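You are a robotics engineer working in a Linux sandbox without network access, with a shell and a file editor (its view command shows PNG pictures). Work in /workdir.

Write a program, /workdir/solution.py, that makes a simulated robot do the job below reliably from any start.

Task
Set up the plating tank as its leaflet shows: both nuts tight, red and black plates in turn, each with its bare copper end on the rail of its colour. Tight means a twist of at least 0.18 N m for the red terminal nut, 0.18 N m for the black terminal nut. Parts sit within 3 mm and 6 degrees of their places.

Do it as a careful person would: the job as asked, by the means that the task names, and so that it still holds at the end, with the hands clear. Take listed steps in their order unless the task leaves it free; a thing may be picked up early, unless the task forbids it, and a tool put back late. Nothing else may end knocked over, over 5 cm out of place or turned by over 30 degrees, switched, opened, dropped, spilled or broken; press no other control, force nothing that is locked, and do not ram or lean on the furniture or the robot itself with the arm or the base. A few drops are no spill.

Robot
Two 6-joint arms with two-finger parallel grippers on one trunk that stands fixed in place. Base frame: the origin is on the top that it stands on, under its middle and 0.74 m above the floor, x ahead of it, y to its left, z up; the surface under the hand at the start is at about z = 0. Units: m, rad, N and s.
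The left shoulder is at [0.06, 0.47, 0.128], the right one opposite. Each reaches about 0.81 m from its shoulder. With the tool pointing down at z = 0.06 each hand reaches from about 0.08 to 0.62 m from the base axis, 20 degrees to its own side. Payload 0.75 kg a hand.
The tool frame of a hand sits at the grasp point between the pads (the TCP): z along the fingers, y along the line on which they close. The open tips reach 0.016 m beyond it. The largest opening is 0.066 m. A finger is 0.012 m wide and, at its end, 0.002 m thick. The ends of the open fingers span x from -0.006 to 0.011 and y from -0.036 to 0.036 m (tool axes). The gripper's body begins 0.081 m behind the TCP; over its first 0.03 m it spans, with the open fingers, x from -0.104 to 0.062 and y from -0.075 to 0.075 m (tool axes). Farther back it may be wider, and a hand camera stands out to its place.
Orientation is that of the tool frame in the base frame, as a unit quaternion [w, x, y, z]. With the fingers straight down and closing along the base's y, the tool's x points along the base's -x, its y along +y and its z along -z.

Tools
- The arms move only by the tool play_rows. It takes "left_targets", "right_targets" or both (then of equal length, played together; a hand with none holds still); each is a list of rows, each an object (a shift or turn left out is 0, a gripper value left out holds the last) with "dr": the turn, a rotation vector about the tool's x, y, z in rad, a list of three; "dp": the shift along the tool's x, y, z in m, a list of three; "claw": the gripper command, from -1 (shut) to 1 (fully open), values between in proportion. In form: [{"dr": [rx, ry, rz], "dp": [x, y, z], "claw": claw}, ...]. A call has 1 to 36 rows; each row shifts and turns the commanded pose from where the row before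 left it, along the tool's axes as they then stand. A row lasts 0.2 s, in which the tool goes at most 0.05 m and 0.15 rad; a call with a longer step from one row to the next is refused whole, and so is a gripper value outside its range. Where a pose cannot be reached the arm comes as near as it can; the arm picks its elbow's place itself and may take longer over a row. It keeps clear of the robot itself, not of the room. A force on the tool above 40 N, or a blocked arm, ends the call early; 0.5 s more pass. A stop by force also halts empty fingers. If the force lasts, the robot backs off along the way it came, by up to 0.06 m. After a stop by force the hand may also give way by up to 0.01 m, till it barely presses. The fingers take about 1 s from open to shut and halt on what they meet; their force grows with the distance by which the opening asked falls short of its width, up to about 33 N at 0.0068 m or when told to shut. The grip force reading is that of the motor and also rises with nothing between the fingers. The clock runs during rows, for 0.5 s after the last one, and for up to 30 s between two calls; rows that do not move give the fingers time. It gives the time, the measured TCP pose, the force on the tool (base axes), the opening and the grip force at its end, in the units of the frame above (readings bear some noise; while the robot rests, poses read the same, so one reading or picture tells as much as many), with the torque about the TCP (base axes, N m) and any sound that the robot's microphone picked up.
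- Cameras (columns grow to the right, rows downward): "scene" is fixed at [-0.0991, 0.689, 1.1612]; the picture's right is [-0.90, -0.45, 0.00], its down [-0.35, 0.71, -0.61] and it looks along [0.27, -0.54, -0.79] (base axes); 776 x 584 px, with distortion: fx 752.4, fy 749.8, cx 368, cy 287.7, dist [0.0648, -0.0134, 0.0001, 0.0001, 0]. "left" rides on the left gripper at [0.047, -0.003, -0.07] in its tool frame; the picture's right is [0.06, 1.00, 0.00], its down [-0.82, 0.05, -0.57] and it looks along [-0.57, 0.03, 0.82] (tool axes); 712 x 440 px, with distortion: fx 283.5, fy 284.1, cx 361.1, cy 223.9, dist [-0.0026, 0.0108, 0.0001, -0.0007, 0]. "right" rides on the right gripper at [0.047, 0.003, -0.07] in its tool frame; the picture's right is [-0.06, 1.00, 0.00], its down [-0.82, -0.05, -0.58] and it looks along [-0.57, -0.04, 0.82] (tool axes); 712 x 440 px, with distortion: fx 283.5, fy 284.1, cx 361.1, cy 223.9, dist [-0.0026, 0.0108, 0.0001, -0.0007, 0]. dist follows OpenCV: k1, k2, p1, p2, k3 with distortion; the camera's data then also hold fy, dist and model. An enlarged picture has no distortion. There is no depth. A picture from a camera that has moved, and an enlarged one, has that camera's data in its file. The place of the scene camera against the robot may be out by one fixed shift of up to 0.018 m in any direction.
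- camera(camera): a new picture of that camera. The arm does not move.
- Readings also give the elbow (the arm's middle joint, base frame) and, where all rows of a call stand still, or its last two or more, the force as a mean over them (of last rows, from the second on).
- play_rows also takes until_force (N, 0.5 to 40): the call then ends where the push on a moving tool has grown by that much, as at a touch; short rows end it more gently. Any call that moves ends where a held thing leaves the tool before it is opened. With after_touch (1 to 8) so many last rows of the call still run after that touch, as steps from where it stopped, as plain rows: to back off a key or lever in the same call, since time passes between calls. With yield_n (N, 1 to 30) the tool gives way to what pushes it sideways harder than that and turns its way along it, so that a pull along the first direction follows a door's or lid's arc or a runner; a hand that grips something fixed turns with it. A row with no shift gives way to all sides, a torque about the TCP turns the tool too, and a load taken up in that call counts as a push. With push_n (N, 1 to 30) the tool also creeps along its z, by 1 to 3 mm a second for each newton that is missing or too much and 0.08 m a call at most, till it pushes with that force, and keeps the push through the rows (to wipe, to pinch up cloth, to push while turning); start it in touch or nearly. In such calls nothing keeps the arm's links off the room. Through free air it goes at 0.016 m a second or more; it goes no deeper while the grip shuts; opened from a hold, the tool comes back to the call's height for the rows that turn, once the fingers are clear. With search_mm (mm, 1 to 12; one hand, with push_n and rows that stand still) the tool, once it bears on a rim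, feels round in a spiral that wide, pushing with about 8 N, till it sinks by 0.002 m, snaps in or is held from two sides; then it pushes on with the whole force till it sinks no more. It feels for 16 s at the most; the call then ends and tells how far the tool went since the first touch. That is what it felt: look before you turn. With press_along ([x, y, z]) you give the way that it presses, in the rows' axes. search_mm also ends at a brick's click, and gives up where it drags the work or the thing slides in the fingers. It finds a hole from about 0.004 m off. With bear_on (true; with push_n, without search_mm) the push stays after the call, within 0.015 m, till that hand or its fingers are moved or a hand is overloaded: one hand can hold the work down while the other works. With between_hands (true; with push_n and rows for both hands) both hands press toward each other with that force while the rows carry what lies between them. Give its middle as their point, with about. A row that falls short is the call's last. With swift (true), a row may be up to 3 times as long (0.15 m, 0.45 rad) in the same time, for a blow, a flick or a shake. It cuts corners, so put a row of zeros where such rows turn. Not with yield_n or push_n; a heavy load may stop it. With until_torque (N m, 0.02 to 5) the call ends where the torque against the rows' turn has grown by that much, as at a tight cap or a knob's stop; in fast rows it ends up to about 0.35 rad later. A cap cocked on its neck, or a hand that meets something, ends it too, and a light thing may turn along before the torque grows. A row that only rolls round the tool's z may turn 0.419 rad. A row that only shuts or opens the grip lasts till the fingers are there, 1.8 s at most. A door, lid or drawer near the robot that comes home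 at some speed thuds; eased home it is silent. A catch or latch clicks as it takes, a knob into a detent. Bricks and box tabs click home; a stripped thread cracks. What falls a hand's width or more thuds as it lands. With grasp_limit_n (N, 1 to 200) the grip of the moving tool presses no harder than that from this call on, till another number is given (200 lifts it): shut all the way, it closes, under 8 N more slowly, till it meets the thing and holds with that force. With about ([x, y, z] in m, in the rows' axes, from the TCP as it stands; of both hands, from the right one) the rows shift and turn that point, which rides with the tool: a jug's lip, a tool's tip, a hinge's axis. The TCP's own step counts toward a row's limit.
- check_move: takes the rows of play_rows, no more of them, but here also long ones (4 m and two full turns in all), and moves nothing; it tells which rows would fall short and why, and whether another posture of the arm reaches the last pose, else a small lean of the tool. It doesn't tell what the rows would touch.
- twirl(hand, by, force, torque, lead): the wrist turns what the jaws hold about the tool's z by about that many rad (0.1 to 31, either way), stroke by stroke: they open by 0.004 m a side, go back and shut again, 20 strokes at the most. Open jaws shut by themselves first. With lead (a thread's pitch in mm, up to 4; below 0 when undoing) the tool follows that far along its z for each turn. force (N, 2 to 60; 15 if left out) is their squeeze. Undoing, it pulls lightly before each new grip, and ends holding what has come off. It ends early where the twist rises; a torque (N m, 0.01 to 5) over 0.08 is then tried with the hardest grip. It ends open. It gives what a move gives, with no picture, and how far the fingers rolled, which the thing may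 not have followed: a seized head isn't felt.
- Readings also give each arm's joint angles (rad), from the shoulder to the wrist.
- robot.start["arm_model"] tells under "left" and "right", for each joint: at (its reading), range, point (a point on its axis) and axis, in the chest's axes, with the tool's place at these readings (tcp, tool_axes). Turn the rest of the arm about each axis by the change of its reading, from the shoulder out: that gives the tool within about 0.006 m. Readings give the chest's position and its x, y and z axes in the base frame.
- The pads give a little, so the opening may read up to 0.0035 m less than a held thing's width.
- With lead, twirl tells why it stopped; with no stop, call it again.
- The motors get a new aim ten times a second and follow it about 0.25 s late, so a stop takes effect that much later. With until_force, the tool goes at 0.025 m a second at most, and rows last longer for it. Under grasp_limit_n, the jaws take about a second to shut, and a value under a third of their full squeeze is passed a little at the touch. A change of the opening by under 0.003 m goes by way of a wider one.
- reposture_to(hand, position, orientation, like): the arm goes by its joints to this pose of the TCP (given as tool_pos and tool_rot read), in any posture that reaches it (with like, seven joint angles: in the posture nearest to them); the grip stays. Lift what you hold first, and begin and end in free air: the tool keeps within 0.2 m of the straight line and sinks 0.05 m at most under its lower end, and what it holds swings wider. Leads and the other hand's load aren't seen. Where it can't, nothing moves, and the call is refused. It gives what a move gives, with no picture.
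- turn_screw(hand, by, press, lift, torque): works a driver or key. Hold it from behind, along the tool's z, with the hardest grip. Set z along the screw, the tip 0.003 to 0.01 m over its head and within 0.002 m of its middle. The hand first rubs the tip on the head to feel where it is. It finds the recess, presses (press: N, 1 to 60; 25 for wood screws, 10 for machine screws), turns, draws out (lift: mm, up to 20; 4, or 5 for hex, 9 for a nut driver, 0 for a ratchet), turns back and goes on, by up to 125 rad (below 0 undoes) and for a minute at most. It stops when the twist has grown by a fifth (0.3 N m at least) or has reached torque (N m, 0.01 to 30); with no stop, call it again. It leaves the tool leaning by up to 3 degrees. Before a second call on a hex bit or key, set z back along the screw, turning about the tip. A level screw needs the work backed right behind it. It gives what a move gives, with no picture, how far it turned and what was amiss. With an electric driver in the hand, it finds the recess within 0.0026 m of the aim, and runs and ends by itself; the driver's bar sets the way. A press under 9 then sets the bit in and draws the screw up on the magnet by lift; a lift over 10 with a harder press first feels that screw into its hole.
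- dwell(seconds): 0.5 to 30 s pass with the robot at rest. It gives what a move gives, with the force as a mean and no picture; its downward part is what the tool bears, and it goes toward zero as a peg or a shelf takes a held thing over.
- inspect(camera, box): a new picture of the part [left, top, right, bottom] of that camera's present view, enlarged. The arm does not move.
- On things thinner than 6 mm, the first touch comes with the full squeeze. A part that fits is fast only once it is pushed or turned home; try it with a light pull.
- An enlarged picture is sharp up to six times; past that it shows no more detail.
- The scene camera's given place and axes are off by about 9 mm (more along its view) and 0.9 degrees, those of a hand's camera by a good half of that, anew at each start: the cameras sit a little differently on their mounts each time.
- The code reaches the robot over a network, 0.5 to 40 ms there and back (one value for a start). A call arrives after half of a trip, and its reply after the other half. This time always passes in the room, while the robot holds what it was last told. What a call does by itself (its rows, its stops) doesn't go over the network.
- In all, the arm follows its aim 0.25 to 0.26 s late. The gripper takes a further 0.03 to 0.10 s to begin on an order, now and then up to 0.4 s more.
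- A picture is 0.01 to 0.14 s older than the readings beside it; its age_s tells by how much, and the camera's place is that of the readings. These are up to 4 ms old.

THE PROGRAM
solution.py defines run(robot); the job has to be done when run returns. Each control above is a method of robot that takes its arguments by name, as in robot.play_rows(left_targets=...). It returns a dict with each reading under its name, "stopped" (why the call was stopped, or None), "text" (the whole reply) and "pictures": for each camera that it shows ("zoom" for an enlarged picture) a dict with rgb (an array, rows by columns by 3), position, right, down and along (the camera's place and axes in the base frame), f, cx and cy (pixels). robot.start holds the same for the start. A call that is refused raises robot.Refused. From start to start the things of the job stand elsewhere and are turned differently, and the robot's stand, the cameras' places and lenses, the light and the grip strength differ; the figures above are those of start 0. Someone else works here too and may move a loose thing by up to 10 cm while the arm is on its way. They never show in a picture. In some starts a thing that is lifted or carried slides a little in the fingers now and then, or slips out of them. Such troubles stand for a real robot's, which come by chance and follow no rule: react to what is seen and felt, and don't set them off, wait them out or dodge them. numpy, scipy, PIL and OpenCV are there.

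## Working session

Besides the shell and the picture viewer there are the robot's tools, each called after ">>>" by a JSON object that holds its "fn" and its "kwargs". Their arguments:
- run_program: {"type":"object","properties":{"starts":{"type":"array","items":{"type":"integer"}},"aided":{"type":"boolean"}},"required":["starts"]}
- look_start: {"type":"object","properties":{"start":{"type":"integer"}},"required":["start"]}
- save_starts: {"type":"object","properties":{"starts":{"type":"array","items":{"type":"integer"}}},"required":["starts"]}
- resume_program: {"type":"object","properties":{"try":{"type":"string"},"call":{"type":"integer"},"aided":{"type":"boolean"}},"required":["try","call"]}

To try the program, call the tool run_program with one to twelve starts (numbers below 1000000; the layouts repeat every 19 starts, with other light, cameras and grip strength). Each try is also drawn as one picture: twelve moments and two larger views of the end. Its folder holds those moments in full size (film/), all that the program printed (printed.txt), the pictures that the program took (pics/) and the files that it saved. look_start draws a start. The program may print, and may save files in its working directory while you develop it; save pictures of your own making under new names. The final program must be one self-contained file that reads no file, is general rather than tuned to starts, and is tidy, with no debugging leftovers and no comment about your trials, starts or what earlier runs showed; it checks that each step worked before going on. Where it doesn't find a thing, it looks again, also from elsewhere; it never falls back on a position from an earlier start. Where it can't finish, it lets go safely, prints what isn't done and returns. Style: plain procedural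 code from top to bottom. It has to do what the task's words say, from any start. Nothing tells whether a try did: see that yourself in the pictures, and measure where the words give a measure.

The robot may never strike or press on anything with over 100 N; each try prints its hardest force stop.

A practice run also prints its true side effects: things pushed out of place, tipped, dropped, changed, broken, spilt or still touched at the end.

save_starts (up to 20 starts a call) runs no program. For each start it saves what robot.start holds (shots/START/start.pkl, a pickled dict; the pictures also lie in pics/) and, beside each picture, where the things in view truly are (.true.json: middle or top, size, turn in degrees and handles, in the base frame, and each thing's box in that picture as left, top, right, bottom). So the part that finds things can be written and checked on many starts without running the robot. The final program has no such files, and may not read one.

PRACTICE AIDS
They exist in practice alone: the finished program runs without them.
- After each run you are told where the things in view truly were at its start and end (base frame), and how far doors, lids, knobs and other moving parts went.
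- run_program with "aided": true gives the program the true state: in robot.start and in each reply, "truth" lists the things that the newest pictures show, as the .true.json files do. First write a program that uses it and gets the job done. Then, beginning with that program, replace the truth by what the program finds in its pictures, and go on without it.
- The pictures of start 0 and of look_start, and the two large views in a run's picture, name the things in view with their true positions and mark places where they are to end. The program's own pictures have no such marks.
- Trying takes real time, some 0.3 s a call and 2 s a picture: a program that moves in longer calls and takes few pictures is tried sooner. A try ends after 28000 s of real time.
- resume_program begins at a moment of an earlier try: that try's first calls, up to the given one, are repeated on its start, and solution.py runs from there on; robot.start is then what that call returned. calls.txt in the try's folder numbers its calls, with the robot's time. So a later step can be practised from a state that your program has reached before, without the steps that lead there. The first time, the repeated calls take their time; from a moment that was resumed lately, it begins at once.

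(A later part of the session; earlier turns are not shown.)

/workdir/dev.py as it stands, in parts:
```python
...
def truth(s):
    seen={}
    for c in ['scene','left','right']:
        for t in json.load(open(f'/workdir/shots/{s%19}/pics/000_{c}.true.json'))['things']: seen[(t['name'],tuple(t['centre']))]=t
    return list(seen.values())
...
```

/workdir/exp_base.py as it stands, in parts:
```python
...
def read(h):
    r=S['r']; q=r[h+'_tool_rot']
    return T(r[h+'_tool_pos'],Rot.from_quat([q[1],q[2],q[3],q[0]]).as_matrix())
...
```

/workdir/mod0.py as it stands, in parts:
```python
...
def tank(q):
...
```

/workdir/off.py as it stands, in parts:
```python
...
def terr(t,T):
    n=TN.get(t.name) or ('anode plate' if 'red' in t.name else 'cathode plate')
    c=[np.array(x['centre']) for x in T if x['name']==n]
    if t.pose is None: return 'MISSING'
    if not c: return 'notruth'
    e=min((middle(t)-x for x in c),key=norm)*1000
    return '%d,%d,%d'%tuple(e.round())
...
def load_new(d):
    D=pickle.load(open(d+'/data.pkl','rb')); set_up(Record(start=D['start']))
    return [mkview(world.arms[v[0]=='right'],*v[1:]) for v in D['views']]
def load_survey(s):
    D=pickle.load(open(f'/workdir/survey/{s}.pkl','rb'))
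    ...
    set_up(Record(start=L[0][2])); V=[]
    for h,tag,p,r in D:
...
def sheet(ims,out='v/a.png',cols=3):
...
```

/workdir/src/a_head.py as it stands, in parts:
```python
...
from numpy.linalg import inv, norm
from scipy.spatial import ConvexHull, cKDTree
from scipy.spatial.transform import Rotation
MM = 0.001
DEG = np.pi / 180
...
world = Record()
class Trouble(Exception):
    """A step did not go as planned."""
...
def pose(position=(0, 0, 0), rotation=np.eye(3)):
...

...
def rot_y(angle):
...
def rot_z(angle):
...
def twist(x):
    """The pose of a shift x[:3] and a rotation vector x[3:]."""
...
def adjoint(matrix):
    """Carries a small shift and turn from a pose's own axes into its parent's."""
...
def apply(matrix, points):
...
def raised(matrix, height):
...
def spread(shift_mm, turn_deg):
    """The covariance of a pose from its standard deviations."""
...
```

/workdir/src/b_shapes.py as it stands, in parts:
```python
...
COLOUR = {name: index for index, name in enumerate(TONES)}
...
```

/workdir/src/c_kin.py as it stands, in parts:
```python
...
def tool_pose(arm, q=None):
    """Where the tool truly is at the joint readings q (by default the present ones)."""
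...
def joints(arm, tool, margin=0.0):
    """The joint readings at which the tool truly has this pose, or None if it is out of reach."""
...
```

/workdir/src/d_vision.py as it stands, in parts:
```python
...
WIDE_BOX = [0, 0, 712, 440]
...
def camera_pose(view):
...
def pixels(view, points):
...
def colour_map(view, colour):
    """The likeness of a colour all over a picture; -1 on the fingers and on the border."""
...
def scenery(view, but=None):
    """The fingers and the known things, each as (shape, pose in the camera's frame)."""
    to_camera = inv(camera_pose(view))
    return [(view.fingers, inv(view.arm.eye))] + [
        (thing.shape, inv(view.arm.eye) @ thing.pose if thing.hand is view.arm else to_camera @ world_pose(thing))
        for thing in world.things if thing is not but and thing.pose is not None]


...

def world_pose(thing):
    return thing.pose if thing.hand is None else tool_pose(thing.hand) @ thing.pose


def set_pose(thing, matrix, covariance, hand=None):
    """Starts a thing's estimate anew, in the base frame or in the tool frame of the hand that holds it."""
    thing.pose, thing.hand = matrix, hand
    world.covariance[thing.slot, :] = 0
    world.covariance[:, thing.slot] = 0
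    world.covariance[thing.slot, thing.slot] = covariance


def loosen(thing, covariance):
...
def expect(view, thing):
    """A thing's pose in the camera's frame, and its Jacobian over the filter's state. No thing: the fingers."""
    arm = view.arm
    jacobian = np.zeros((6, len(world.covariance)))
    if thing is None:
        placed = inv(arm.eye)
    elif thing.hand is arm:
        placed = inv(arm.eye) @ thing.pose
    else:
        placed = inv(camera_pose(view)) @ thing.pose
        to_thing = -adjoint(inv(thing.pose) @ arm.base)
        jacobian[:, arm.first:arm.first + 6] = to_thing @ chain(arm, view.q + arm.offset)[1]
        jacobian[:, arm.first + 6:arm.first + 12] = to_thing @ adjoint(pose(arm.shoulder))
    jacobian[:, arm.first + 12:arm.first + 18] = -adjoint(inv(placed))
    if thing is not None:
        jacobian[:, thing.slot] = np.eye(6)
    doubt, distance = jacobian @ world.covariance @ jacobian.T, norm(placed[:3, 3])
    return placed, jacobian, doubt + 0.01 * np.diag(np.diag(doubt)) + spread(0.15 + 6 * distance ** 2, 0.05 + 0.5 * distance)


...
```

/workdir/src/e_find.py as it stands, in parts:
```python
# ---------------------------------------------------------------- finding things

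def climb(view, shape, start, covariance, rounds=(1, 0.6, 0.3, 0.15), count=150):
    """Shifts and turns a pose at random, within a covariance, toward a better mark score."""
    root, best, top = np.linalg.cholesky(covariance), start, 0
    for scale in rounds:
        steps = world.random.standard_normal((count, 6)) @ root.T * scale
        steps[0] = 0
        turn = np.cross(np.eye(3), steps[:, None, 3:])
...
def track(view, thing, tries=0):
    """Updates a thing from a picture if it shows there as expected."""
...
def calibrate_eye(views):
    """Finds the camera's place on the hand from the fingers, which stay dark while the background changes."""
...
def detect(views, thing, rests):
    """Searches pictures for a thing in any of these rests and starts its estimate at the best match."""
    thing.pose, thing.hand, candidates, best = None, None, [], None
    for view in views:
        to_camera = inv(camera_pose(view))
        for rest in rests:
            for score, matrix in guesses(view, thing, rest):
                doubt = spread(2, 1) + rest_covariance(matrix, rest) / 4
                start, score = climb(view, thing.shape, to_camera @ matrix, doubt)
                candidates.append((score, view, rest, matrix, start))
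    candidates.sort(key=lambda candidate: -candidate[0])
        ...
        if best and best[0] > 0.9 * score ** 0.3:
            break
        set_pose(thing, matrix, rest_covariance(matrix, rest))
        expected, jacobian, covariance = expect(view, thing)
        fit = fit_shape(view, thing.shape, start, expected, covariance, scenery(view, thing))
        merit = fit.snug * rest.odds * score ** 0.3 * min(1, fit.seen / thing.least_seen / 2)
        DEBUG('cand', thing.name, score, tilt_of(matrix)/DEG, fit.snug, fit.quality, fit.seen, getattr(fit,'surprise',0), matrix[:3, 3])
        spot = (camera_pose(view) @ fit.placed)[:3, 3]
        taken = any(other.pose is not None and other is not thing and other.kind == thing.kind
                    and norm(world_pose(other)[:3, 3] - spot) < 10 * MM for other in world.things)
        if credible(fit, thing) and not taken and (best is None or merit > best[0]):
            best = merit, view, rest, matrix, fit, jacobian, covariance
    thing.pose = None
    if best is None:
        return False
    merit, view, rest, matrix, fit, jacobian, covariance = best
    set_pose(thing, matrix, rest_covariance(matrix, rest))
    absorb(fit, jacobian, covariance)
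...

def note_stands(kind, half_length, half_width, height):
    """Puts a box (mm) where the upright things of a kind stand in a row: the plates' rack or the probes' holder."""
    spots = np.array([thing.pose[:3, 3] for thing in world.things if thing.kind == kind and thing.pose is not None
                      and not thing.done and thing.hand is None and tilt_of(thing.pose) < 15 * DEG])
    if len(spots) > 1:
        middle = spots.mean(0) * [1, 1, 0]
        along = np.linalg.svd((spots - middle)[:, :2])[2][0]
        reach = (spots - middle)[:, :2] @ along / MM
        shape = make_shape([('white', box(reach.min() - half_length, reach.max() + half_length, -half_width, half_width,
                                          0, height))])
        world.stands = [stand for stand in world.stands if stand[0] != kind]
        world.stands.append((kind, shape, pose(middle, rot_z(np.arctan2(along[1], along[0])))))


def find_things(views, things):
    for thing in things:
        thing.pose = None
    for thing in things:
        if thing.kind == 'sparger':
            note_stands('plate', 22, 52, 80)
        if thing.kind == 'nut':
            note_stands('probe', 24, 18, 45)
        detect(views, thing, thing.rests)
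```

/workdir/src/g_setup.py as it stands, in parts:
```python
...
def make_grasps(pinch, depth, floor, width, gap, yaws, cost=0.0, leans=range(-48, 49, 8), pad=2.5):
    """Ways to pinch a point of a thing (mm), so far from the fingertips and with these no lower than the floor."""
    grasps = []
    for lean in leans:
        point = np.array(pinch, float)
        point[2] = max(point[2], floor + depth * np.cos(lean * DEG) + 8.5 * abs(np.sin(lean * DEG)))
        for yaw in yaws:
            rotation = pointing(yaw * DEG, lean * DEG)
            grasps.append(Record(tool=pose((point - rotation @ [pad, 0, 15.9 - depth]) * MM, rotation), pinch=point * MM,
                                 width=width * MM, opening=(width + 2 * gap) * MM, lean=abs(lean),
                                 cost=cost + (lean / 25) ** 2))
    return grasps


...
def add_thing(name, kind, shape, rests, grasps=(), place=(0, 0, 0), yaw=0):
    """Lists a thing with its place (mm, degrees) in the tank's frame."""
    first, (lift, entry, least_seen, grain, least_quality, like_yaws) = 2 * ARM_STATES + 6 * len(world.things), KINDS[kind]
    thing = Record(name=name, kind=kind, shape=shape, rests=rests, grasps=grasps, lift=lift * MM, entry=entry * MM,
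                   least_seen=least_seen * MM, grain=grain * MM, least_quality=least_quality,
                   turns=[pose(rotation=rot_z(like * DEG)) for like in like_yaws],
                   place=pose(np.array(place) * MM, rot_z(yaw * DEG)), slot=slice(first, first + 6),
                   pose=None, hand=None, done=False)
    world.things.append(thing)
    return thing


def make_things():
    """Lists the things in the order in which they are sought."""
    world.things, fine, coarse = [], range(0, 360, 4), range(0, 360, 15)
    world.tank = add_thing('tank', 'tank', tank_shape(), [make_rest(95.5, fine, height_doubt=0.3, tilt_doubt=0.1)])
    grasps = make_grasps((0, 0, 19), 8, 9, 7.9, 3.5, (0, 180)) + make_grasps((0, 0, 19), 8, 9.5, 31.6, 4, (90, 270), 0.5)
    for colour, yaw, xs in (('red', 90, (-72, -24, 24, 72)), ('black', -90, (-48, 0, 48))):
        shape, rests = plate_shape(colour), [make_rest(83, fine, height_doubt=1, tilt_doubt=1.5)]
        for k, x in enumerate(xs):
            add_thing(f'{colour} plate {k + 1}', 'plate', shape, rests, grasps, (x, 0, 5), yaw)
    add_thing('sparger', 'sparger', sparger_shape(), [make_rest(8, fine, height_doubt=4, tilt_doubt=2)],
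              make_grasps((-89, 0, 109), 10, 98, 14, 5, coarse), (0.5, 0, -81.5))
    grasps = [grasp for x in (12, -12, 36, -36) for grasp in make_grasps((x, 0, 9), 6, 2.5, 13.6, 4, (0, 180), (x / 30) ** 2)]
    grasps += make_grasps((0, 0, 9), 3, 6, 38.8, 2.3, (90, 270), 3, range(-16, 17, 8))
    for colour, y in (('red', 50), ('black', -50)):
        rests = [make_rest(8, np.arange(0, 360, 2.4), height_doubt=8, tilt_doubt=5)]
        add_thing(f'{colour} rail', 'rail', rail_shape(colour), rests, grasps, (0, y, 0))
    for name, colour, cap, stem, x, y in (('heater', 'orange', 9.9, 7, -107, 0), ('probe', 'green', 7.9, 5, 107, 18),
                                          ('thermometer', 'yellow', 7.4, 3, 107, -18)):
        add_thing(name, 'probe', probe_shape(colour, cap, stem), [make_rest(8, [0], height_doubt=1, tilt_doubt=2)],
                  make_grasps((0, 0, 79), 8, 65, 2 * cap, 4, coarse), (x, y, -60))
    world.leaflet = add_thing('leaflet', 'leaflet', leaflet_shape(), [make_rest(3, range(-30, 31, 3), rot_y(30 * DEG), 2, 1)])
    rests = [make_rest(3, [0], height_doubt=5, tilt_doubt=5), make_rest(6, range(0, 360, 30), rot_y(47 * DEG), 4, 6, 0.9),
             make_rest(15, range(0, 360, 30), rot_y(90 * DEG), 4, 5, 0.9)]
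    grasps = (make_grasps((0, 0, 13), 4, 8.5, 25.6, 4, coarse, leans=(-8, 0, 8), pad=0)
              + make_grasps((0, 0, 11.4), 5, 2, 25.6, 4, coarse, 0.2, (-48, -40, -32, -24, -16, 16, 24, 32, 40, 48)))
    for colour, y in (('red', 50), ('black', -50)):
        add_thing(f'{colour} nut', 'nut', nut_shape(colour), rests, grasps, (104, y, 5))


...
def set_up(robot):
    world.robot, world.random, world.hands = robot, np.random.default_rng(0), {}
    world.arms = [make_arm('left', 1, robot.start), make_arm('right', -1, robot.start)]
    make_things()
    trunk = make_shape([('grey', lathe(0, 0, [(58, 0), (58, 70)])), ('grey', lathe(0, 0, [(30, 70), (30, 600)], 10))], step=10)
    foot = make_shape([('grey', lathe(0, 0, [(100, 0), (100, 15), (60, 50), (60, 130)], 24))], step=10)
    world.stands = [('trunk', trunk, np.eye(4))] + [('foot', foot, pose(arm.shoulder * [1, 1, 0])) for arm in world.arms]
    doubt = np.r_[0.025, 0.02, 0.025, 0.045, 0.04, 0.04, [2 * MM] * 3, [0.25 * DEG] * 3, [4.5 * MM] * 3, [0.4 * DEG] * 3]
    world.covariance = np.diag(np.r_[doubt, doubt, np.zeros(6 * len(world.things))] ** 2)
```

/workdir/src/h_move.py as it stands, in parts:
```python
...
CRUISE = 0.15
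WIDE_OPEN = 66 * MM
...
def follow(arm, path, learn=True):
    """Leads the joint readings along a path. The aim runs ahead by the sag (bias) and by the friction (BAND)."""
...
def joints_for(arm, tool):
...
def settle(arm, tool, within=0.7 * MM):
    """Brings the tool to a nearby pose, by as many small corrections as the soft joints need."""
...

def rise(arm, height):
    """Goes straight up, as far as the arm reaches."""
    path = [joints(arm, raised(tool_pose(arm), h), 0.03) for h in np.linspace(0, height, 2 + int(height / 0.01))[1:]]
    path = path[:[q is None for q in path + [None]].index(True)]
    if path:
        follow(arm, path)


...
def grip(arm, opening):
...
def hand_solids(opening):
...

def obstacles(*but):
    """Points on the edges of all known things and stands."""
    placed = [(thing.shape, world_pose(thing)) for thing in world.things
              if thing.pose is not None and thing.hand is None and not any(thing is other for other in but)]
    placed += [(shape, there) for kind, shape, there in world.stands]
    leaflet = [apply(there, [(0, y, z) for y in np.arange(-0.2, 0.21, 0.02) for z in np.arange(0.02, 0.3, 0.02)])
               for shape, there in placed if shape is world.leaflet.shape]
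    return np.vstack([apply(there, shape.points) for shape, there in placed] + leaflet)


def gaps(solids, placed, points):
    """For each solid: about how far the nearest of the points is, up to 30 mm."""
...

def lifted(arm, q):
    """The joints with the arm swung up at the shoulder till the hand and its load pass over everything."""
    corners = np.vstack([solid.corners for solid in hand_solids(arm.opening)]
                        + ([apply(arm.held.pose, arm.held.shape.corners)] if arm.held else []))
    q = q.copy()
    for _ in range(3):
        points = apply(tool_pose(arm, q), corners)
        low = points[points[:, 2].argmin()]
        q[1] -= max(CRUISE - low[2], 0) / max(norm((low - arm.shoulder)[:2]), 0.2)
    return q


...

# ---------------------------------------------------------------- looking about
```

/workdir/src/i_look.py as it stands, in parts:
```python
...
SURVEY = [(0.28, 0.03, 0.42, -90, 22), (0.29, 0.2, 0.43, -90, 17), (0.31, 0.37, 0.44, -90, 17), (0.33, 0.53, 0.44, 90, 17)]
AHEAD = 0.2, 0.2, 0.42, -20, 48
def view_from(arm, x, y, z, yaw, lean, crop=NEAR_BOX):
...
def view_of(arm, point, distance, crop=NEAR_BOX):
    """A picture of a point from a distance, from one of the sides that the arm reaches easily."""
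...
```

View /workdir/v/a.png

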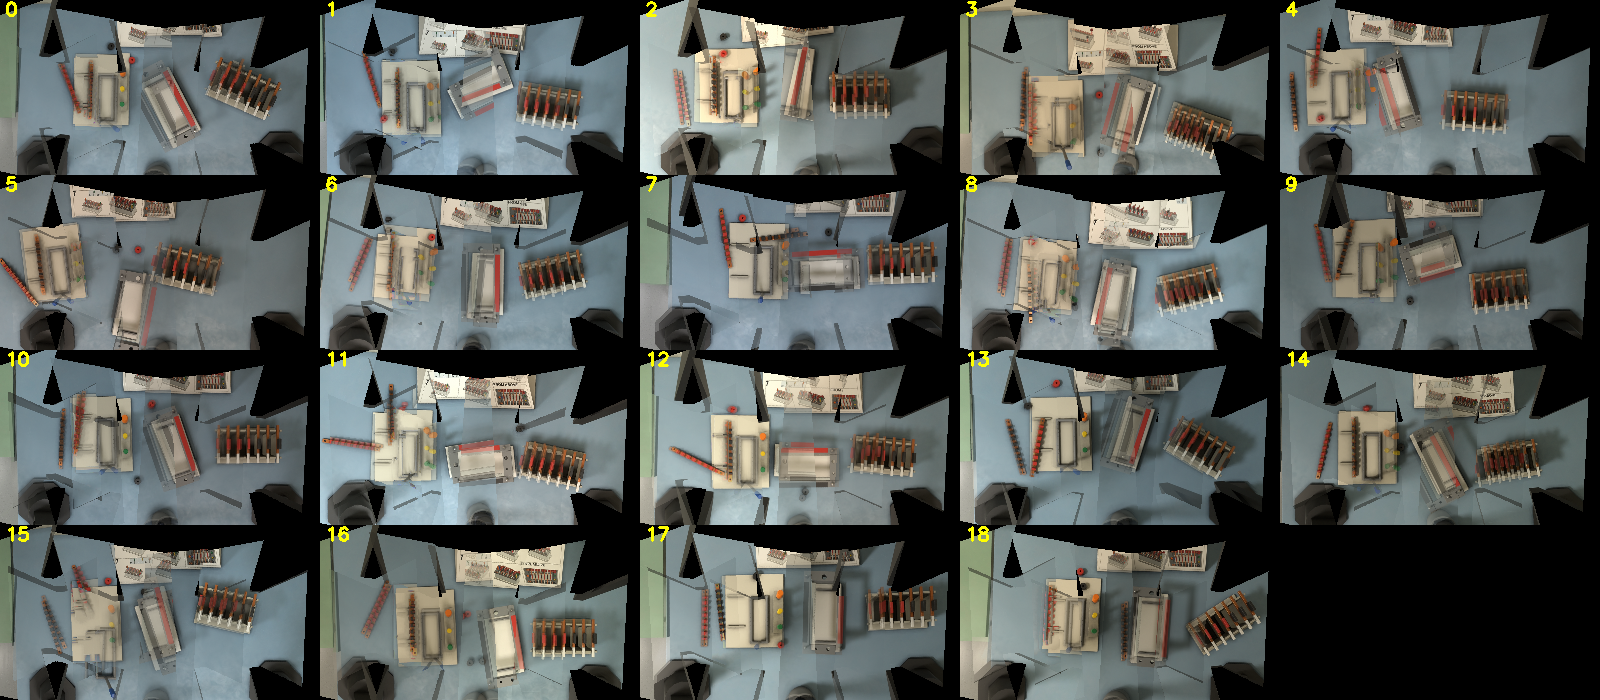

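```bash
cd /workdir; cp -r src src_ctx3; python - <<'E'
import re
def sub(f,a,b,n=1):
    s=open(f).read(); assert a in s,(f,a); open(f,'w').write(s.replace(a,b) if n==0 else s.replace(a,b,n))
f='src/d_vision.py'
sub(f,"for thing in world.things if thing is not but and thing.pose is not None]","for thing in known_things() if thing is not but]")
sub(f,'''def world_pose(thing):
    return thing.pose if thing.hand is None else tool_pose(thing.hand) @ thing.pose
''','''def known_things():
    return [thing for thing in world.things if thing.pose is not None and not (thing.seated and world.tank.pose is None)]


def world_pose(thing):
    if thing.hand:
        return tool_pose(thing.hand) @ thing.pose
    return world.tank.pose @ thing.pose if thing.seated else thing.pose
''')
sub(f,'''def set_pose(thing, matrix, covariance, hand=None):
    """Starts a thing's estimate anew, in the base frame or in the tool frame of the hand that holds it."""
    thing.pose, thing.hand = matrix, hand
''','''def set_pose(thing, matrix, covariance, hand=None, seated=False):
    """Starts a thing's estimate anew: in the base frame, in the frame of the hand that holds it, or in the tank's."""
    thing.pose, thing.hand, thing.seated = matrix, hand, seated
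''')
sub(f,'''        placed = inv(camera_pose(view)) @ thing.pose
        to_thing = -adjoint(inv(thing.pose) @ arm.base)
''','''        placed = inv(camera_pose(view)) @ world_pose(thing)
        to_thing = -adjoint(inv(world_pose(thing)) @ arm.base)
''')
sub(f,'''        jacobian[:, arm.first + 6:arm.first + 12] = to_thing @ adjoint(pose(arm.shoulder))
''','''        jacobian[:, arm.first + 6:arm.first + 12] = to_thing @ adjoint(pose(arm.shoulder))
        if thing.seated:
            jacobian[:, world.tank.slot] = adjoint(inv(thing.pose))
''')
f='src/e_find.py'
sub(f,"thing.pose, thing.hand, candidates, best = None, None, [], None","thing.pose, thing.hand, thing.seated, candidates, best = None, None, False, [], None")
sub(f,'''        taken = any(other.pose is not None and other is not thing and other.kind == thing.kind
                    and norm(world_pose(other)[:3, 3] - spot) < 10 * MM for other in world.things)''','''        taken = any(other is not thing and other.kind == thing.kind and norm(world_pose(other)[:3, 3] - spot) < 10 * MM
                    for other in known_things())''')
sub(f,"and not thing.done and thing.hand is None","and not thing.seated and thing.hand is None")
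sub(f,'''def find_things(views, things):
    for thing in things:
        thing.pose = None
    for thing in things:
        if thing.kind == 'sparger':
            note_stands('plate', 22, 52, 80)
        if thing.kind == 'nut':
            note_stands('probe', 24, 18, 45)
        detect(views, thing, thing.rests)
''','''def find_things(views):
    """Searches pictures for all things whose places are not known."""
    for thing in world.things:
        if thing.pose is None and detect(views, thing, thing.rests) and thing.kind in STANDS:
            note_stands(thing.kind)


def map_table(views):
    """Marks the cells of the table that have its own colour in at least one picture."""
    world.bare = np.zeros(CELLS.shape[:2], bool)
    for arm in world.arms:
        tints = []
        for view in (view for view in views if view.arm is arm):
            uv = pixels(view, apply(inv(camera_pose(view)), CELLS)).astype('f4')
            level = np.log(cv2.remap(cv2.blur(view.image, (3, 3)), uv, None, cv2.INTER_LINEAR) + 8)
            shown = cv2.remap(colour_map(view, COLOUR['white']) + 1, uv, None, cv2.INTER_NEAREST) > 0.5
            tints.append(np.where(shown, level[..., 0] - level[..., 2], np.nan))
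        world.bare |= (abs(np.array(tints) - np.nanpercentile(tints, 30)) < 0.09).any(0)
''')
sub(f,"def note_stands(kind, half_length, half_width, height):\n","def note_stands(kind):\n")
sub(f,'''    if len(spots) > 1:
''','''    if len(spots) == sum(thing.kind == kind for thing in world.things):
        half_length, half_width, height = STANDS[kind]
''')
sub(f,'''# ---------------------------------------------------------------- finding things
''','''# ---------------------------------------------------------------- finding things

# The plates' rack and the probes' holder (mm): how far they go on past the last part, half their width, their height.
STANDS = {'plate': (22, 52, 80), 'probe': (24, 18, 45)}
CELL = 5 * MM
CELLS = np.stack(np.meshgrid(np.arange(0, 0.66, CELL), np.arange(-0.6, 0.6, CELL), 0.0, indexing='ij'), -1)[:, :, 0]

''')
sub(f,'"""Puts a box (mm) where','"""Puts a box where')
f='src/g_setup.py'
sub(f,"pose=None, hand=None, done=False)","pose=None, hand=None, seated=False, done=False)")
sub(f,'''                                 width=width * MM, opening=(width + 2 * gap) * MM, lean=abs(lean),
''','''                                 width=width * MM, opening=(width + 2 * gap) * MM, lean=lean,
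''')
sub(f,"turns=[pose(rotation=rot_z(like * DEG)) for like in like_yaws],","turns=[pose(rotation=rot_z(like * DEG)) for like in like_yaws], round=len(like_yaws) > 2,")
sub(f,"make_grasps((-89, 0, 109), 10, 98, 14, 5, coarse), (0.5, 0, -81.5))","[grasp for yaw in coarse for grasp in make_grasps((-89, 0, 109), 10, 98, 14, 5, [yaw], 3 * np.cos(yaw * DEG) ** 2)],\n              (0.5, 0, -81.5))")
f='src/h_move.py'
sub(f,'''    placed = [(thing.shape, world_pose(thing)) for thing in world.things
              if thing.pose is not None and thing.hand is None and not any(thing is other for other in but)]''','''    placed = [(thing.shape, world_pose(thing)) for thing in known_things() if thing.hand is None and thing is not but]''')
sub(f,"def obstacles(*but):","def obstacles(but=None):")
sub(f,'''def rise(arm, height):
    """Goes straight up, as far as the arm reaches."""
    path = [joints(arm, raised(tool_pose(arm), h), 0.03) for h in np.linspace(0, height, 2 + int(height / 0.01))[1:]]
    path = path[:[q is None for q in path + [None]].index(True)]
    if path:
        follow(arm, path)
''','''def column(arm, tool, height):
    """The joint readings from a tool pose straight up by a height, or as far as the arm reaches."""
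    path = [joints_for(arm, tool)]
    path += [joints(arm, raised(tool, h), 0.03) for h in np.linspace(0, height, 2 + int(height / 0.01))[1:]]
    return path[:[q is None for q in path + [None]].index(True)]


def rise(arm, height):
    follow(arm, column(arm, tool_pose(arm), height)[1:])


def descend(arm, tool, height, within):
    """Goes over a tool pose and then straight down to a height over it."""
    drop = tool_pose(arm)[2, 3] - tool[2, 3] - height
    if drop > 3 * MM:
        follow(arm, column(arm, raised(tool, height), drop)[::-1])
    settle(arm, raised(tool, height), within)
''')
sub(f,'''def lifted(arm, q):
    """The joints with the arm swung up at the shoulder till the hand and its load pass over everything."""
    corners = np.vstack([solid.corners for solid in hand_solids(arm.opening)]
                        + ([apply(arm.held.pose, arm.held.shape.corners)] if arm.held else []))
    q = q.copy()
    for _ in range(3):
        points = apply(tool_pose(arm, q), corners)
        low = points[points[:, 2].argmin()]
''','''def lowest(arm, tool):
    """The lowest corner of the hand and its load at a tool pose."""
    corners = apply(tool, np.vstack([solid.corners for solid in hand_solids(arm.opening)]
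                                    + ([apply(arm.held.pose, arm.held.shape.corners)] if arm.held else [])))
    return corners[corners[:, 2].argmin()]


def headroom(arm, tool):
    return max(CRUISE - lowest(arm, tool)[2], 0)


def lifted(arm, q):
    """The joints with the arm swung up at the shoulder till the hand and its load pass over everything."""
    q = q.copy()
    for _ in range(3):
        low = lowest(arm, tool_pose(arm, q))
''')
sub(f,"\n\n# ---------------------------------------------------------------- looking about\n\n","\n\n")
s=open('src/i_look.py').read()
open('src/i_look.py','w').write("# ---------------------------------------------------------------- looking about\n\n"+s.rstrip()+'''


def survey():
    """Looks the whole table over, drops the places that no longer hold and searches for what is missing."""
    views, shake = [], world.random.uniform(-1, 1, 5) * [0.02, 0.04, 0.01, 30, 6] * (world.bare is not None)
    for arm in world.arms:
        grip(arm, WIDE_OPEN)
        views += [view_from(arm, *(spot + shake)) for spot in SURVEY]
        if world.bare is None:
            calibrate_eye(views[-len(SURVEY):])
        if world.leaflet.pose is None and arm.side > 0:
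            views.append(view_from(arm, *AHEAD, WIDE_BOX))
    for thing in known_things():
        if not thing.seated and thing is not world.leaflet:
            loosen(thing, spread(1, 0.5))
            if not sum(track(view, thing, tries=2) for view in views):
                thing.pose = None
    if world.tank.pose is None and not detect(views, world.tank, world.tank.rests):
        raise Trouble('the tank is not to be seen')
    for arm in world.arms[::-1]:
        views.append(view_of(arm, world.tank.pose[:3, 3], 0.33))
        track(views[-1], world.tank, tries=4)
    find_things(views)
    map_table(views)


''')
sub('src/g_setup.py',"world.robot, world.random, world.hands = robot, np.random.default_rng(0), {}","world.robot, world.random, world.hands, world.bare = robot, np.random.default_rng(0), {}, None")
E
cat > src/j_plan.py <<'E'
# ---------------------------------------------------------------- planning

def strain(arm, tool, height):
    """The cost of a tool pose, and of the same a height over it, for an arm's reach."""
    low = joints(arm, tool, 0.08)
    high = None if low is None else joints(arm, raised(tool, height), 0.08)
    bend = 0 if high is None else min(low[2], high[2])
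    return np.inf if bend < 0.5 else (max(0.85 - bend, 0) / 0.3) ** 2


def crowding(tool, opening, points):
    """The cost of how near the hand comes to the table and to these points."""
    solids = hand_solids(opening)
    room = gaps(solids, tool, points) / MM
    height = np.array([(solid.corners @ tool[2, :3]).min() + tool[2, 3] for solid in solids]) / MM
    tips = min(room[[0, 2]].min(), 12 if height[[0, 2]].min() > -3 else -3)
    others = np.delete(np.minimum(room, height - 6), [0, 2]).min() - 3
    return sum((max(12 - gap, 0) / 6) ** 2 + 8 * max(1.5 - gap, 0) for gap in (tips, others))


def around(points, there):
    return points[norm(points - there[:3, 3], axis=1) < 0.35]


def holds(thing, there, height, grasps):
    """The cheapest first: (cost, arm, grasp) for having a thing in hand at a pose and up to a height over it."""
    points, found = around(obstacles(thing), there), {}
    for arm in world.arms:
        for index, grasp in enumerate(grasps):
            tool = there @ grasp.tool
            cost = strain(arm, tool, height) if tool[2, 2] < -0.5 and abs(tool[2, 1]) < 0.25 else np.inf
            cost += grasp.cost + 4 * tool[2, 1] ** 2 + thing.failures * world.random.random()
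            key = arm.name, grasp.lean if thing.round else index
            limit = found[key][0] if key in found else 40
            if cost < limit:
                cost += crowding(tool, grasp.opening, points)
            if cost < limit:
                found[key] = cost, arm, grasp
    return sorted(found.values(), key=lambda hold: hold[0])


def best_move(thing, choices, goal, height, points, limit=60, tilts=(0,)):
    """Of these holds, the cheapest with which the arm also has the thing at the goal, at most so tilted; or None."""
    points, best = around(points, goal), None
    for cost, arm, grasp in choices:
        for tilt in tilts if abs(grasp.lean) > 24 else (0,):
            tipped = pose(grasp.pinch) @ twist([0, 0, 0, *grasp.tool[:3, 1] * tilt * DEG]) @ pose(-grasp.pinch)
            for turn in thing.turns:
                total, tool = cost + abs(tilt) / 8, goal @ turn @ tipped @ grasp.tool
                if total < limit:
                    total += strain(arm, tool, height)
                if total < limit:
                    total += crowding(tool, grasp.opening, points)
                if total < limit:
                    limit, best = total, Record(cost=total, arm=arm, grasp=grasp, turn=turn @ tipped, spot=None)
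    return best


def final_grasps(thing):
    return [grasp for grasp in thing.grasps if thing.kind != 'nut' or abs(grasp.lean) <= 8]


def direct_move(thing, choices, place):
    return best_move(thing, choices, world.tank.pose @ place, thing.entry + 12 * MM, obstacles(thing))


def free_spots(thing, points):
    """Upright poses on the bare table for a thing, with the room around each."""
    bare = world.bare.copy()
    taken = np.rint((points[points[:, 2] < CRUISE] - CELLS[0, 0])[:, :2] / CELL).astype(int)
    bare[tuple(np.clip(taken, 0, np.array(bare.shape) - 1).T)] = False
    room = cv2.distanceTransform(np.pad(bare[1:-1, 1:-1], 1).astype('u1'), cv2.DIST_L2, 3) * CELL
    footprint = np.unique((thing.shape.points * [1, 1, 0] / CELL / 2).round(), axis=0) * CELL * 2
    middles, spots = CELLS[::3, ::3][room[::3, ::3] > 0.01 * (thing.kind != 'sparger')], []
    for yaw in [0] if thing.round else np.arange(0, 360 / len(thing.turns), 15) * DEG:
        cells = np.rint((middles[:, None] + footprint @ rot_z(yaw).T - CELLS[0, 0])[..., :2] / CELL).astype(int)
        cells = np.clip(cells, 0, np.array(bare.shape) - 1)
        least = room[cells[..., 0], cells[..., 1]].min(1)
        spots += [(gap, pose(middle, rot_z(yaw))) for gap, middle in zip(least, middles) if gap > 12 * MM]
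    return spots


def relay_move(thing, limit):
    """The first half of the cheapest way to the tank over a spot on the table, where the thing is taken anew; or None."""
    first = holds(thing, world_pose(thing), thing.lift, thing.grasps)
    last = holds(thing, world.tank.pose @ thing.place, thing.entry + 12 * MM, final_grasps(thing))
    if not first or not last or thing.kind not in ('sparger', 'rail', 'nut'):
        return None
    points, ranked, best = obstacles(thing), [], None
    for gap, spot in free_spots(thing, points):
        middle = apply(spot, thing.grasps[0].pinch)
        far = sum(min(cost + (max(norm((middle - arm.shoulder)[:2]) - 0.45, 0) / 0.04) ** 2 for cost, arm, grasp in choices)
                  for choices in (first, last))
        cost = (max(30 * MM - gap, 0) / 0.01) ** 2
        ranked.append((far + cost + 3 * world.random.random(), cost, spot))
    for rank, cost, spot in sorted(ranked, key=lambda entry: entry[0])[:120]:
        onward = best_move(thing, last, spot, thing.lift, points, limit - cost - first[0][0] - 1)
        move = onward and best_move(thing, first, spot, thing.lift, points, limit - cost - onward.cost - 1,
                                    (0, -16, 16) if thing.kind == 'nut' else (0,))
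        if move:
            best, limit = move, move.cost + onward.cost + cost
            best.cost, best.spot, best.onward = limit, spot, onward
    return best


def plan(thing):
    move = direct_move(thing, holds(thing, world_pose(thing), thing.lift, final_grasps(thing)), thing.place)
    if move is None or move.cost > 12:
        move = relay_move(thing, move.cost - 6 if move else 80) or move
    if move is None:
        raise Trouble(f'no arm can bring the {thing.name} to its place')
    return move


def share_places(plates):
    """Gives like plates their places so that each is within the reach of one arm."""
    places = [plate.place for plate in plates]
    costs = np.full((len(plates), len(plates)), 100.0)
    for row, plate in enumerate(plates):
        choices = [] if plate.pose is None else holds(plate, world_pose(plate), plate.lift, plate.grasps)
        for col, place in enumerate(places):
            move = direct_move(plate, choices, place)
            costs[row, col] = move.cost if move else 100
    for row, col in zip(*linear_sum_assignment(costs ** 2)):
        plates[row].place = places[col]


E
sed -i 's/^from scipy.spatial import ConvexHull, cKDTree/from scipy.optimize import linear_sum_assignment\nfrom scipy.spatial import ConvexHull/' src/a_head.py
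sed -i 's/pose=None, hand=None, seated=False, done=False)/pose=None, hand=None, seated=False, done=False, failures=0)/' src/g_setup.py
grep -n cKDTree src/*; cat > t17.py <<'E'
from off import *
GROUPS=[['sparger'],['red rail','black rail'],['red nut','black nut'],[f'red plate {k}' for k in (1,2,3,4)],[f'black plate {k}' for k in (1,2,3)],['heater','probe','thermometer']]
def load_est(s):
    V=load_survey(s) if s!=3 else load_new('runs/012_start3'); E=pickle.load(open(f'survey/est{s if s!=3 else 22}.pkl','rb')); T=truth(s); world.stands=E['stands']
    for t,M in zip(world.things,E['things']):
        t.pose=M
        if M is None: continue
        if t.kind=='leaflet':
            t.pose=pose([*{0:(.55,-.07),1:(.48,.03),2:(.53,.05),3:(.42,.02),4:(.53,.17),5:(.55,.17),6:(.49,-.05),7:(.54,-.17),8:(.42,-.08),9:(.52,.03),10:(.53,-.06),11:(.47,.02),12:(.46,-.05),13:(.54,-.02),14:(.46,-.1),15:(.52,-.03),16:(.46,-.12),17:(.54,-.03),18:(.53,-.14)}[s],0],rot_y(30*DEG)); continue
        e=terr(t,T)
        if e!='notruth': M[:3,3]-=np.array(eval(e))*MM
    for k in STANDS: note_stands(k)
    map_table(V)
    return V
def named(n): return [t for t in world.things if t.name==n][0]
def sm(m): return '%s%d%s'%(m.arm.name[0].upper(),m.grasp.lean,'w'*(m.grasp.width>.03))
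if __name__=='__main__':
  for s in eval(sys.argv[1]):
    load_est(s); o=[]; t0=time.time()
    for g in GROUPS:
      ts=[named(n) for n in g]
      if ts[0].kind=='plate': share_places(ts)
      for t in ts:
        if t.pose is None: o.append(t.name+'?')
        else:
            try:
                m=plan(t)
                if m.spot is not None or m.cost>8: o.append(t.name+':'+sm(m)+('' if m.spot is None else '>(%.2f,%.2f)>%s'%(*m.spot[:2,3],sm(m.onward)))+'/%.0f'%m.cost)
            except Trouble: o.append(t.name+':NONE')
        t.pose=t.place; t.seated=True
    print(s,' | '.join(o),'%.0fs'%(time.time()-t0),flush=True)
E
export OMP_NUM_THREADS=1 OPENBLAS_NUM_THREADS=1; python t17.py 'range(0,19,2)' > /tmp/a & python t17.py 'range(1,19,2)' > /tmp/b; wait; cat /tmp/a /tmp/b | sort -n
```

```text
0 sparger? 7s
1 red nut? 6s
2 red nut:NONE | black nut:L0>(0.12,0.00)>R8/1 8s
3 black nut:L-16>(0.07,0.09)>R-8/2 14s
4 red nut:L-48>(0.12,0.06)>L0/6 | black nut? | black plate 2:NONE | black plate 3:NONE 20s
5  6s
6 black nut:NONE 8s
7 red nut:L0>(0.15,0.02)>R0/0 10s
8 black nut:L40>(0.07,0.32)>L8/34 15s
9 red nut:L-8/16 | red plate 1:NONE 10s
10 red rail:L-8>(0.12,0.06)>R0/3 | red nut:L-16>(0.12,0.02)>R8/2 | heater:L-24/21 27s
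11 red nut:NONE | black nut:R16>(0.10,-0.30)>R0/2 10s
12 red nut:L0>(0.09,-0.09)>R0/0 14s
13 heater:R-48/33 13s
14 red nut:NONE | black nut? 7s
15 black nut:L8/24 | red plate 4? 8s
16 red rail:L24>(0.10,0.09)>R0/4 12s
17 sparger:L0>(0.12,0.12)>R-8/1 | red rail:L0>(0.14,0.05)>R0/3 | black nut:L24>(0.15,0.21)>L-8/2 17s
18 sparger:L0>(0.10,0.09)>R0/0 | red rail:L8>(0.12,0.03)>R8/3 | red nut:L8>(0.10,0.02)>R8/0 21s
```

```bash
cd /workdir; export OMP_NUM_THREADS=1 OPENBLAS_NUM_THREADS=1; cat > t19.py <<'E'
from t17 import *
def setup(s,name):
    load_est(s)
    for g in GROUPS:
        for n in g:
            t=named(n)
            if n==name: return t
            t.pose=t.place; t.seated=True
def hs(H): return ' '.join('%s%d%s/%.0f'%(a.name[0].upper(),g.lean,'w'*(g.width>.03),c) for c,a,g in H[:14])
if __name__=='__main__':
 for s,n in eval(sys.argv[1]):
    t=setup(s,n); M=world.tank.pose
    print(s,n,'at',t.pose[:3,3].round(3),'z',t.pose[:3,2].round(2),'x',t.pose[:3,0].round(2),'tank',M[:2,3].round(3),round(np.arctan2(M[1,0],M[0,0])/DEG),'leaf',world.leaflet.pose[:2,3])
    print('  first',hs(holds(t,t.pose,t.lift,t.grasps)))
    for p in ([x.place for x in world.things if x.name[:-1]==n[:-1]]):
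        print('  last',(M@p)[:3,3].round(3),hs(holds(t,M@p,t.entry+.012,t.grasps)))
E
python t19.py "[(4,'black plate 2'),(9,'red plate 1'),(2,'red nut'),(6,'black nut'),(11,'red nut'),(14,'red nut'),(8,'black nut'),(9,'red nut'),(15,'black nut'),(10,'heater'),(13,'heater')]"
```

```text
4 black plate 2 at [ 0.256 -0.234  0.083] z [0.01 0.   1.  ] x [ 1.   -0.06 -0.01] tank [0.328 0.19 ] 18 leaf [0.53 0.17]
  first R0/0 R0/0 R8/0 R-8/0 R8/0 R-8/0 R0w/1 R0w/1 R16/1 R-16/1 R-16/1 R16/1 R-8w/1 R-8w/1
  last [0.282 0.175 0.1  ] L0/2 L0/2 L0w/2 L0w/2 L-8/2 L-8/2 L8/2 L8/2 L-8w/3 L8w/3 L-8w/3 L8w/3 L-16/3 L-16/3
  last [0.328 0.19  0.1  ] L-8w/1 L-8w/1 L0w/1 L0w/1 L8w/1 L8w/1 L-16w/2 L-16w/2 L16w/2 L16w/2 L0/2 L0/2 L-24w/2 L-24w/2
  last [0.374 0.205 0.101] L-8w/1 L-8w/1 L0w/1 L0w/1 L8w/1 L8w/1 L-16w/2 L-16w/2 L16w/2 L16w/2 L0/2 L0/2 L-24w/2 L-24w/2
9 red plate 1 at [ 0.242 -0.172  0.083] z [0.01 0.   1.  ] x [ 1.    0.1  -0.01] tank [0.362 0.05 ] 105 leaf [0.52 0.03]
  first R0/0 R0/0 R-8/0 R8/0 R-8/0 R8/0 R0w/1 R0w/1 R-16/1 R16/1 R-16/1 R16/1 R-8w/1 R-8w/1
  last [ 0.381 -0.02   0.1  ] R16w/1 R-16w/1 L-24w/1 L24w/1 R-24w/1 R24w/1 L16w/2 R-32w/2 R32w/2 L-32w/2 L32w/2 R-40w/3 R40w/3 L-40w/3
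  last [0.368 0.027 0.1  ] L8w/1 L-8w/1 L16/1 L-16w/1 L16w/1 L-16/1 L24/1 L-24/1 R24/1 R-24/1 L-24w/1 L24w/1 L-32/2 L32/2
  last [0.355 0.073 0.1  ] L0/0 L0/0 L-8/0 L8/0 L-8/0 L8/0 L-16/0 L16/0 L0w/1 L0w/1 L-16/1 L-8w/1 L8w/1 L16/1
  last [0.343 0.119 0.1  ] L0/0 L0/0 L-8/0 L-8/0 L8/0 L8/0 L-16/0 L-16/0 L16/0 L16/0 L0w/1 L0w/1 L-8w/1 L-8w/1Traceback (most recent call last):
  File "/workdir/t19.py", line 13, in <module>
    print(s,n,'at',t.pose[:3,3].round(3),'z',t.pose[:3,2].round(2),'x',t.pose[:3,0].round(2),'tank',M[:2,3].round(3),round(np.arctan2(M[1,0],M[0,0])/DEG),'leaf',world.leaflet.pose[:2,3])
                                                                                                                                                                 ~~~~~~~~~~~~~~~~~~^^^^^^
TypeError: 'NoneType' object is not subscriptable
```

```bash
cd /workdir; export OMP_NUM_THREADS=1 OPENBLAS_NUM_THREADS=1; sed -i "s/,'leaf',world.leaflet.pose\[:2,3\])/)/" t19.py; sed -i "s/        if M is None: continue/        if M is None and t.kind!='leaflet': continue/" t17.py; python t19.py "[(2,'red nut'),(6,'black nut'),(11,'red nut'),(14,'red nut'),(8,'black nut'),(9,'red nut'),(15,'black nut'),(10,'heater'),(13,'heater')]" | cut -c1-220 | uniq; python - <<'E'
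from off import *
V=load_new('runs/012_start3'); W=load_new('runs/012_start6')
sheet([np.ascontiguousarray(v.image[:,:,::-1].astype('u1')) for v in (V[6],V[7],W[6],W[7])],cols=2)
E
```

```text
2 red nut at [0.471 0.333 0.009] z [0. 0. 1.] x [ 1.   -0.05 -0.  ] tank [0.363 0.009] -14
  first L0/0 L-8/0 L8/0 L-16/1 L16/1 L-24/1 L24/1 L-32/2 L32/2 L-40/3 L40/3 L-48/4
  last [0.476 0.032 0.1  ] L16/1 L-16/2 L24/2 L-24/2 L32/3 L-32/3 L-40/4 R-32/4 R32/5 R-40/5 L-48/7 R-48/7 R40/10 L40/10
6 black nut at [0.504 0.382 0.013] z [ 1.    0.   -0.01] x [-0.01  0.01 -1.  ] tank [ 0.263 -0.034] 180
  first 
  last [0.159 0.016 0.1  ] L0/0 R0/0 L8/0 R8/0 L-8/0 R-8/0 L16/1 R16/1 L-16/1 R-16/1 L24/2 R24/2 L-24/2 R-24/2
11 red nut at [0.454 0.284 0.013] z [ 1.   -0.04 -0.01] x [-0.01  0.   -1.  ] tank [ 0.244 -0.   ] -82
  first 
  last [ 0.308 -0.097  0.101] R0/0 R-8/0 R8/0 R16/1 R-16/1 R-24/2 R24/2 L24/2 L-24/2 L16/2 R32/3 R-32/3 L-32/3 L32/3
14 red nut at [0.452 0.292 0.01 ] z [ 0.9  -0.43  0.01] x [ 0.01 -0.01 -1.  ] tank [0.26  0.008] -154
  first 
  last [ 0.189 -0.083  0.1  ] R0/0 R-8/0 R8/0 L8/1 R16/1 R-16/1 L16/1 L-16/1 R-24/2 R24/2 L-8/2 L-24/2 L24/2 R32/3
8 black nut at [0.19  0.17  0.005] z [-0.   -0.73  0.68] x [-0.   -0.68 -0.73] tank [0.225 0.013] -9
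  first L40/31
  last [ 0.321 -0.052  0.1  ] R0/0 R-8/0 R8/0 R16/1 R-16/1 L16/1 L-16/1 L8/2 R-24/2 R24/2 L24/2 L-24/2 R32/3 R-32/3
9 red nut at [0.492 0.068 0.   ] z [0.01 0.01 1.  ] x [ 0.99 -0.13 -0.01] tank [0.362 0.05 ] 105
  first L-8/16 L-24/26 L-32/27 L8/37 L24/38 L16/38 L-16/38
  last [0.286 0.137 0.1  ] L0/0 L8/0 L-8/0 L16/1 L-16/1 L24/2 L-24/2 L32/3 L-32/3 R32/3 R-32/3 R24/3 L-40/4 L40/4
15 black nut at [0.486 0.056 0.001] z [-0.01 -0.04  1.  ] x [ 0.99 -0.15 -0.  ] tank [0.314 0.002] -165
  first L8/24 L-8/24
  last [0.201 0.023 0.1  ] L0/0 R0/0 L-8/0 L8/0 R-8/0 R8/0 L16/1 R16/1 L-16/1 R-16/1 L-24/2 R-24/2 L24/2 R24/2
10 heater at [0.394 0.144 0.008] z [0.01 0.01 1.  ] x [ 1.    0.   -0.01] tank [ 0.3   -0.059] -160
  first L0/0 L-8/0 L8/0 L-16/0 L16/0 L-24/1 L24/1 L-32/2 L32/2 L-40/3 L40/3 L-48/4 L48/4 R-40/5
  last [ 0.401 -0.023  0.036] R-16/1 R16/1 R-24/2 R8/2 R24/2 R-32/4 R32/6 R-8/14 L-24/21 L-32/30 L24/30 L48/32 L-48/32 L40/33
13 heater at [0.394 0.146 0.008] z [ 0.01 -0.01  1.  ] x [ 1.    0.01 -0.01] tank [ 0.352 -0.048] 164
  first L0/0 L-8/0 L8/0 L-16/0 L16/0 L-24/1 L24/1 L-32/2 L32/2 L-40/3 L40/3 L48/4 L-48/4 R-48/4
  last [ 0.455 -0.077  0.035] R16/2 R-16/2 R-24/2 R24/2 R8/3 R-32/4 R32/6 R-8/14 R-48/32 R-40/33 R40/34 R48/34
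```

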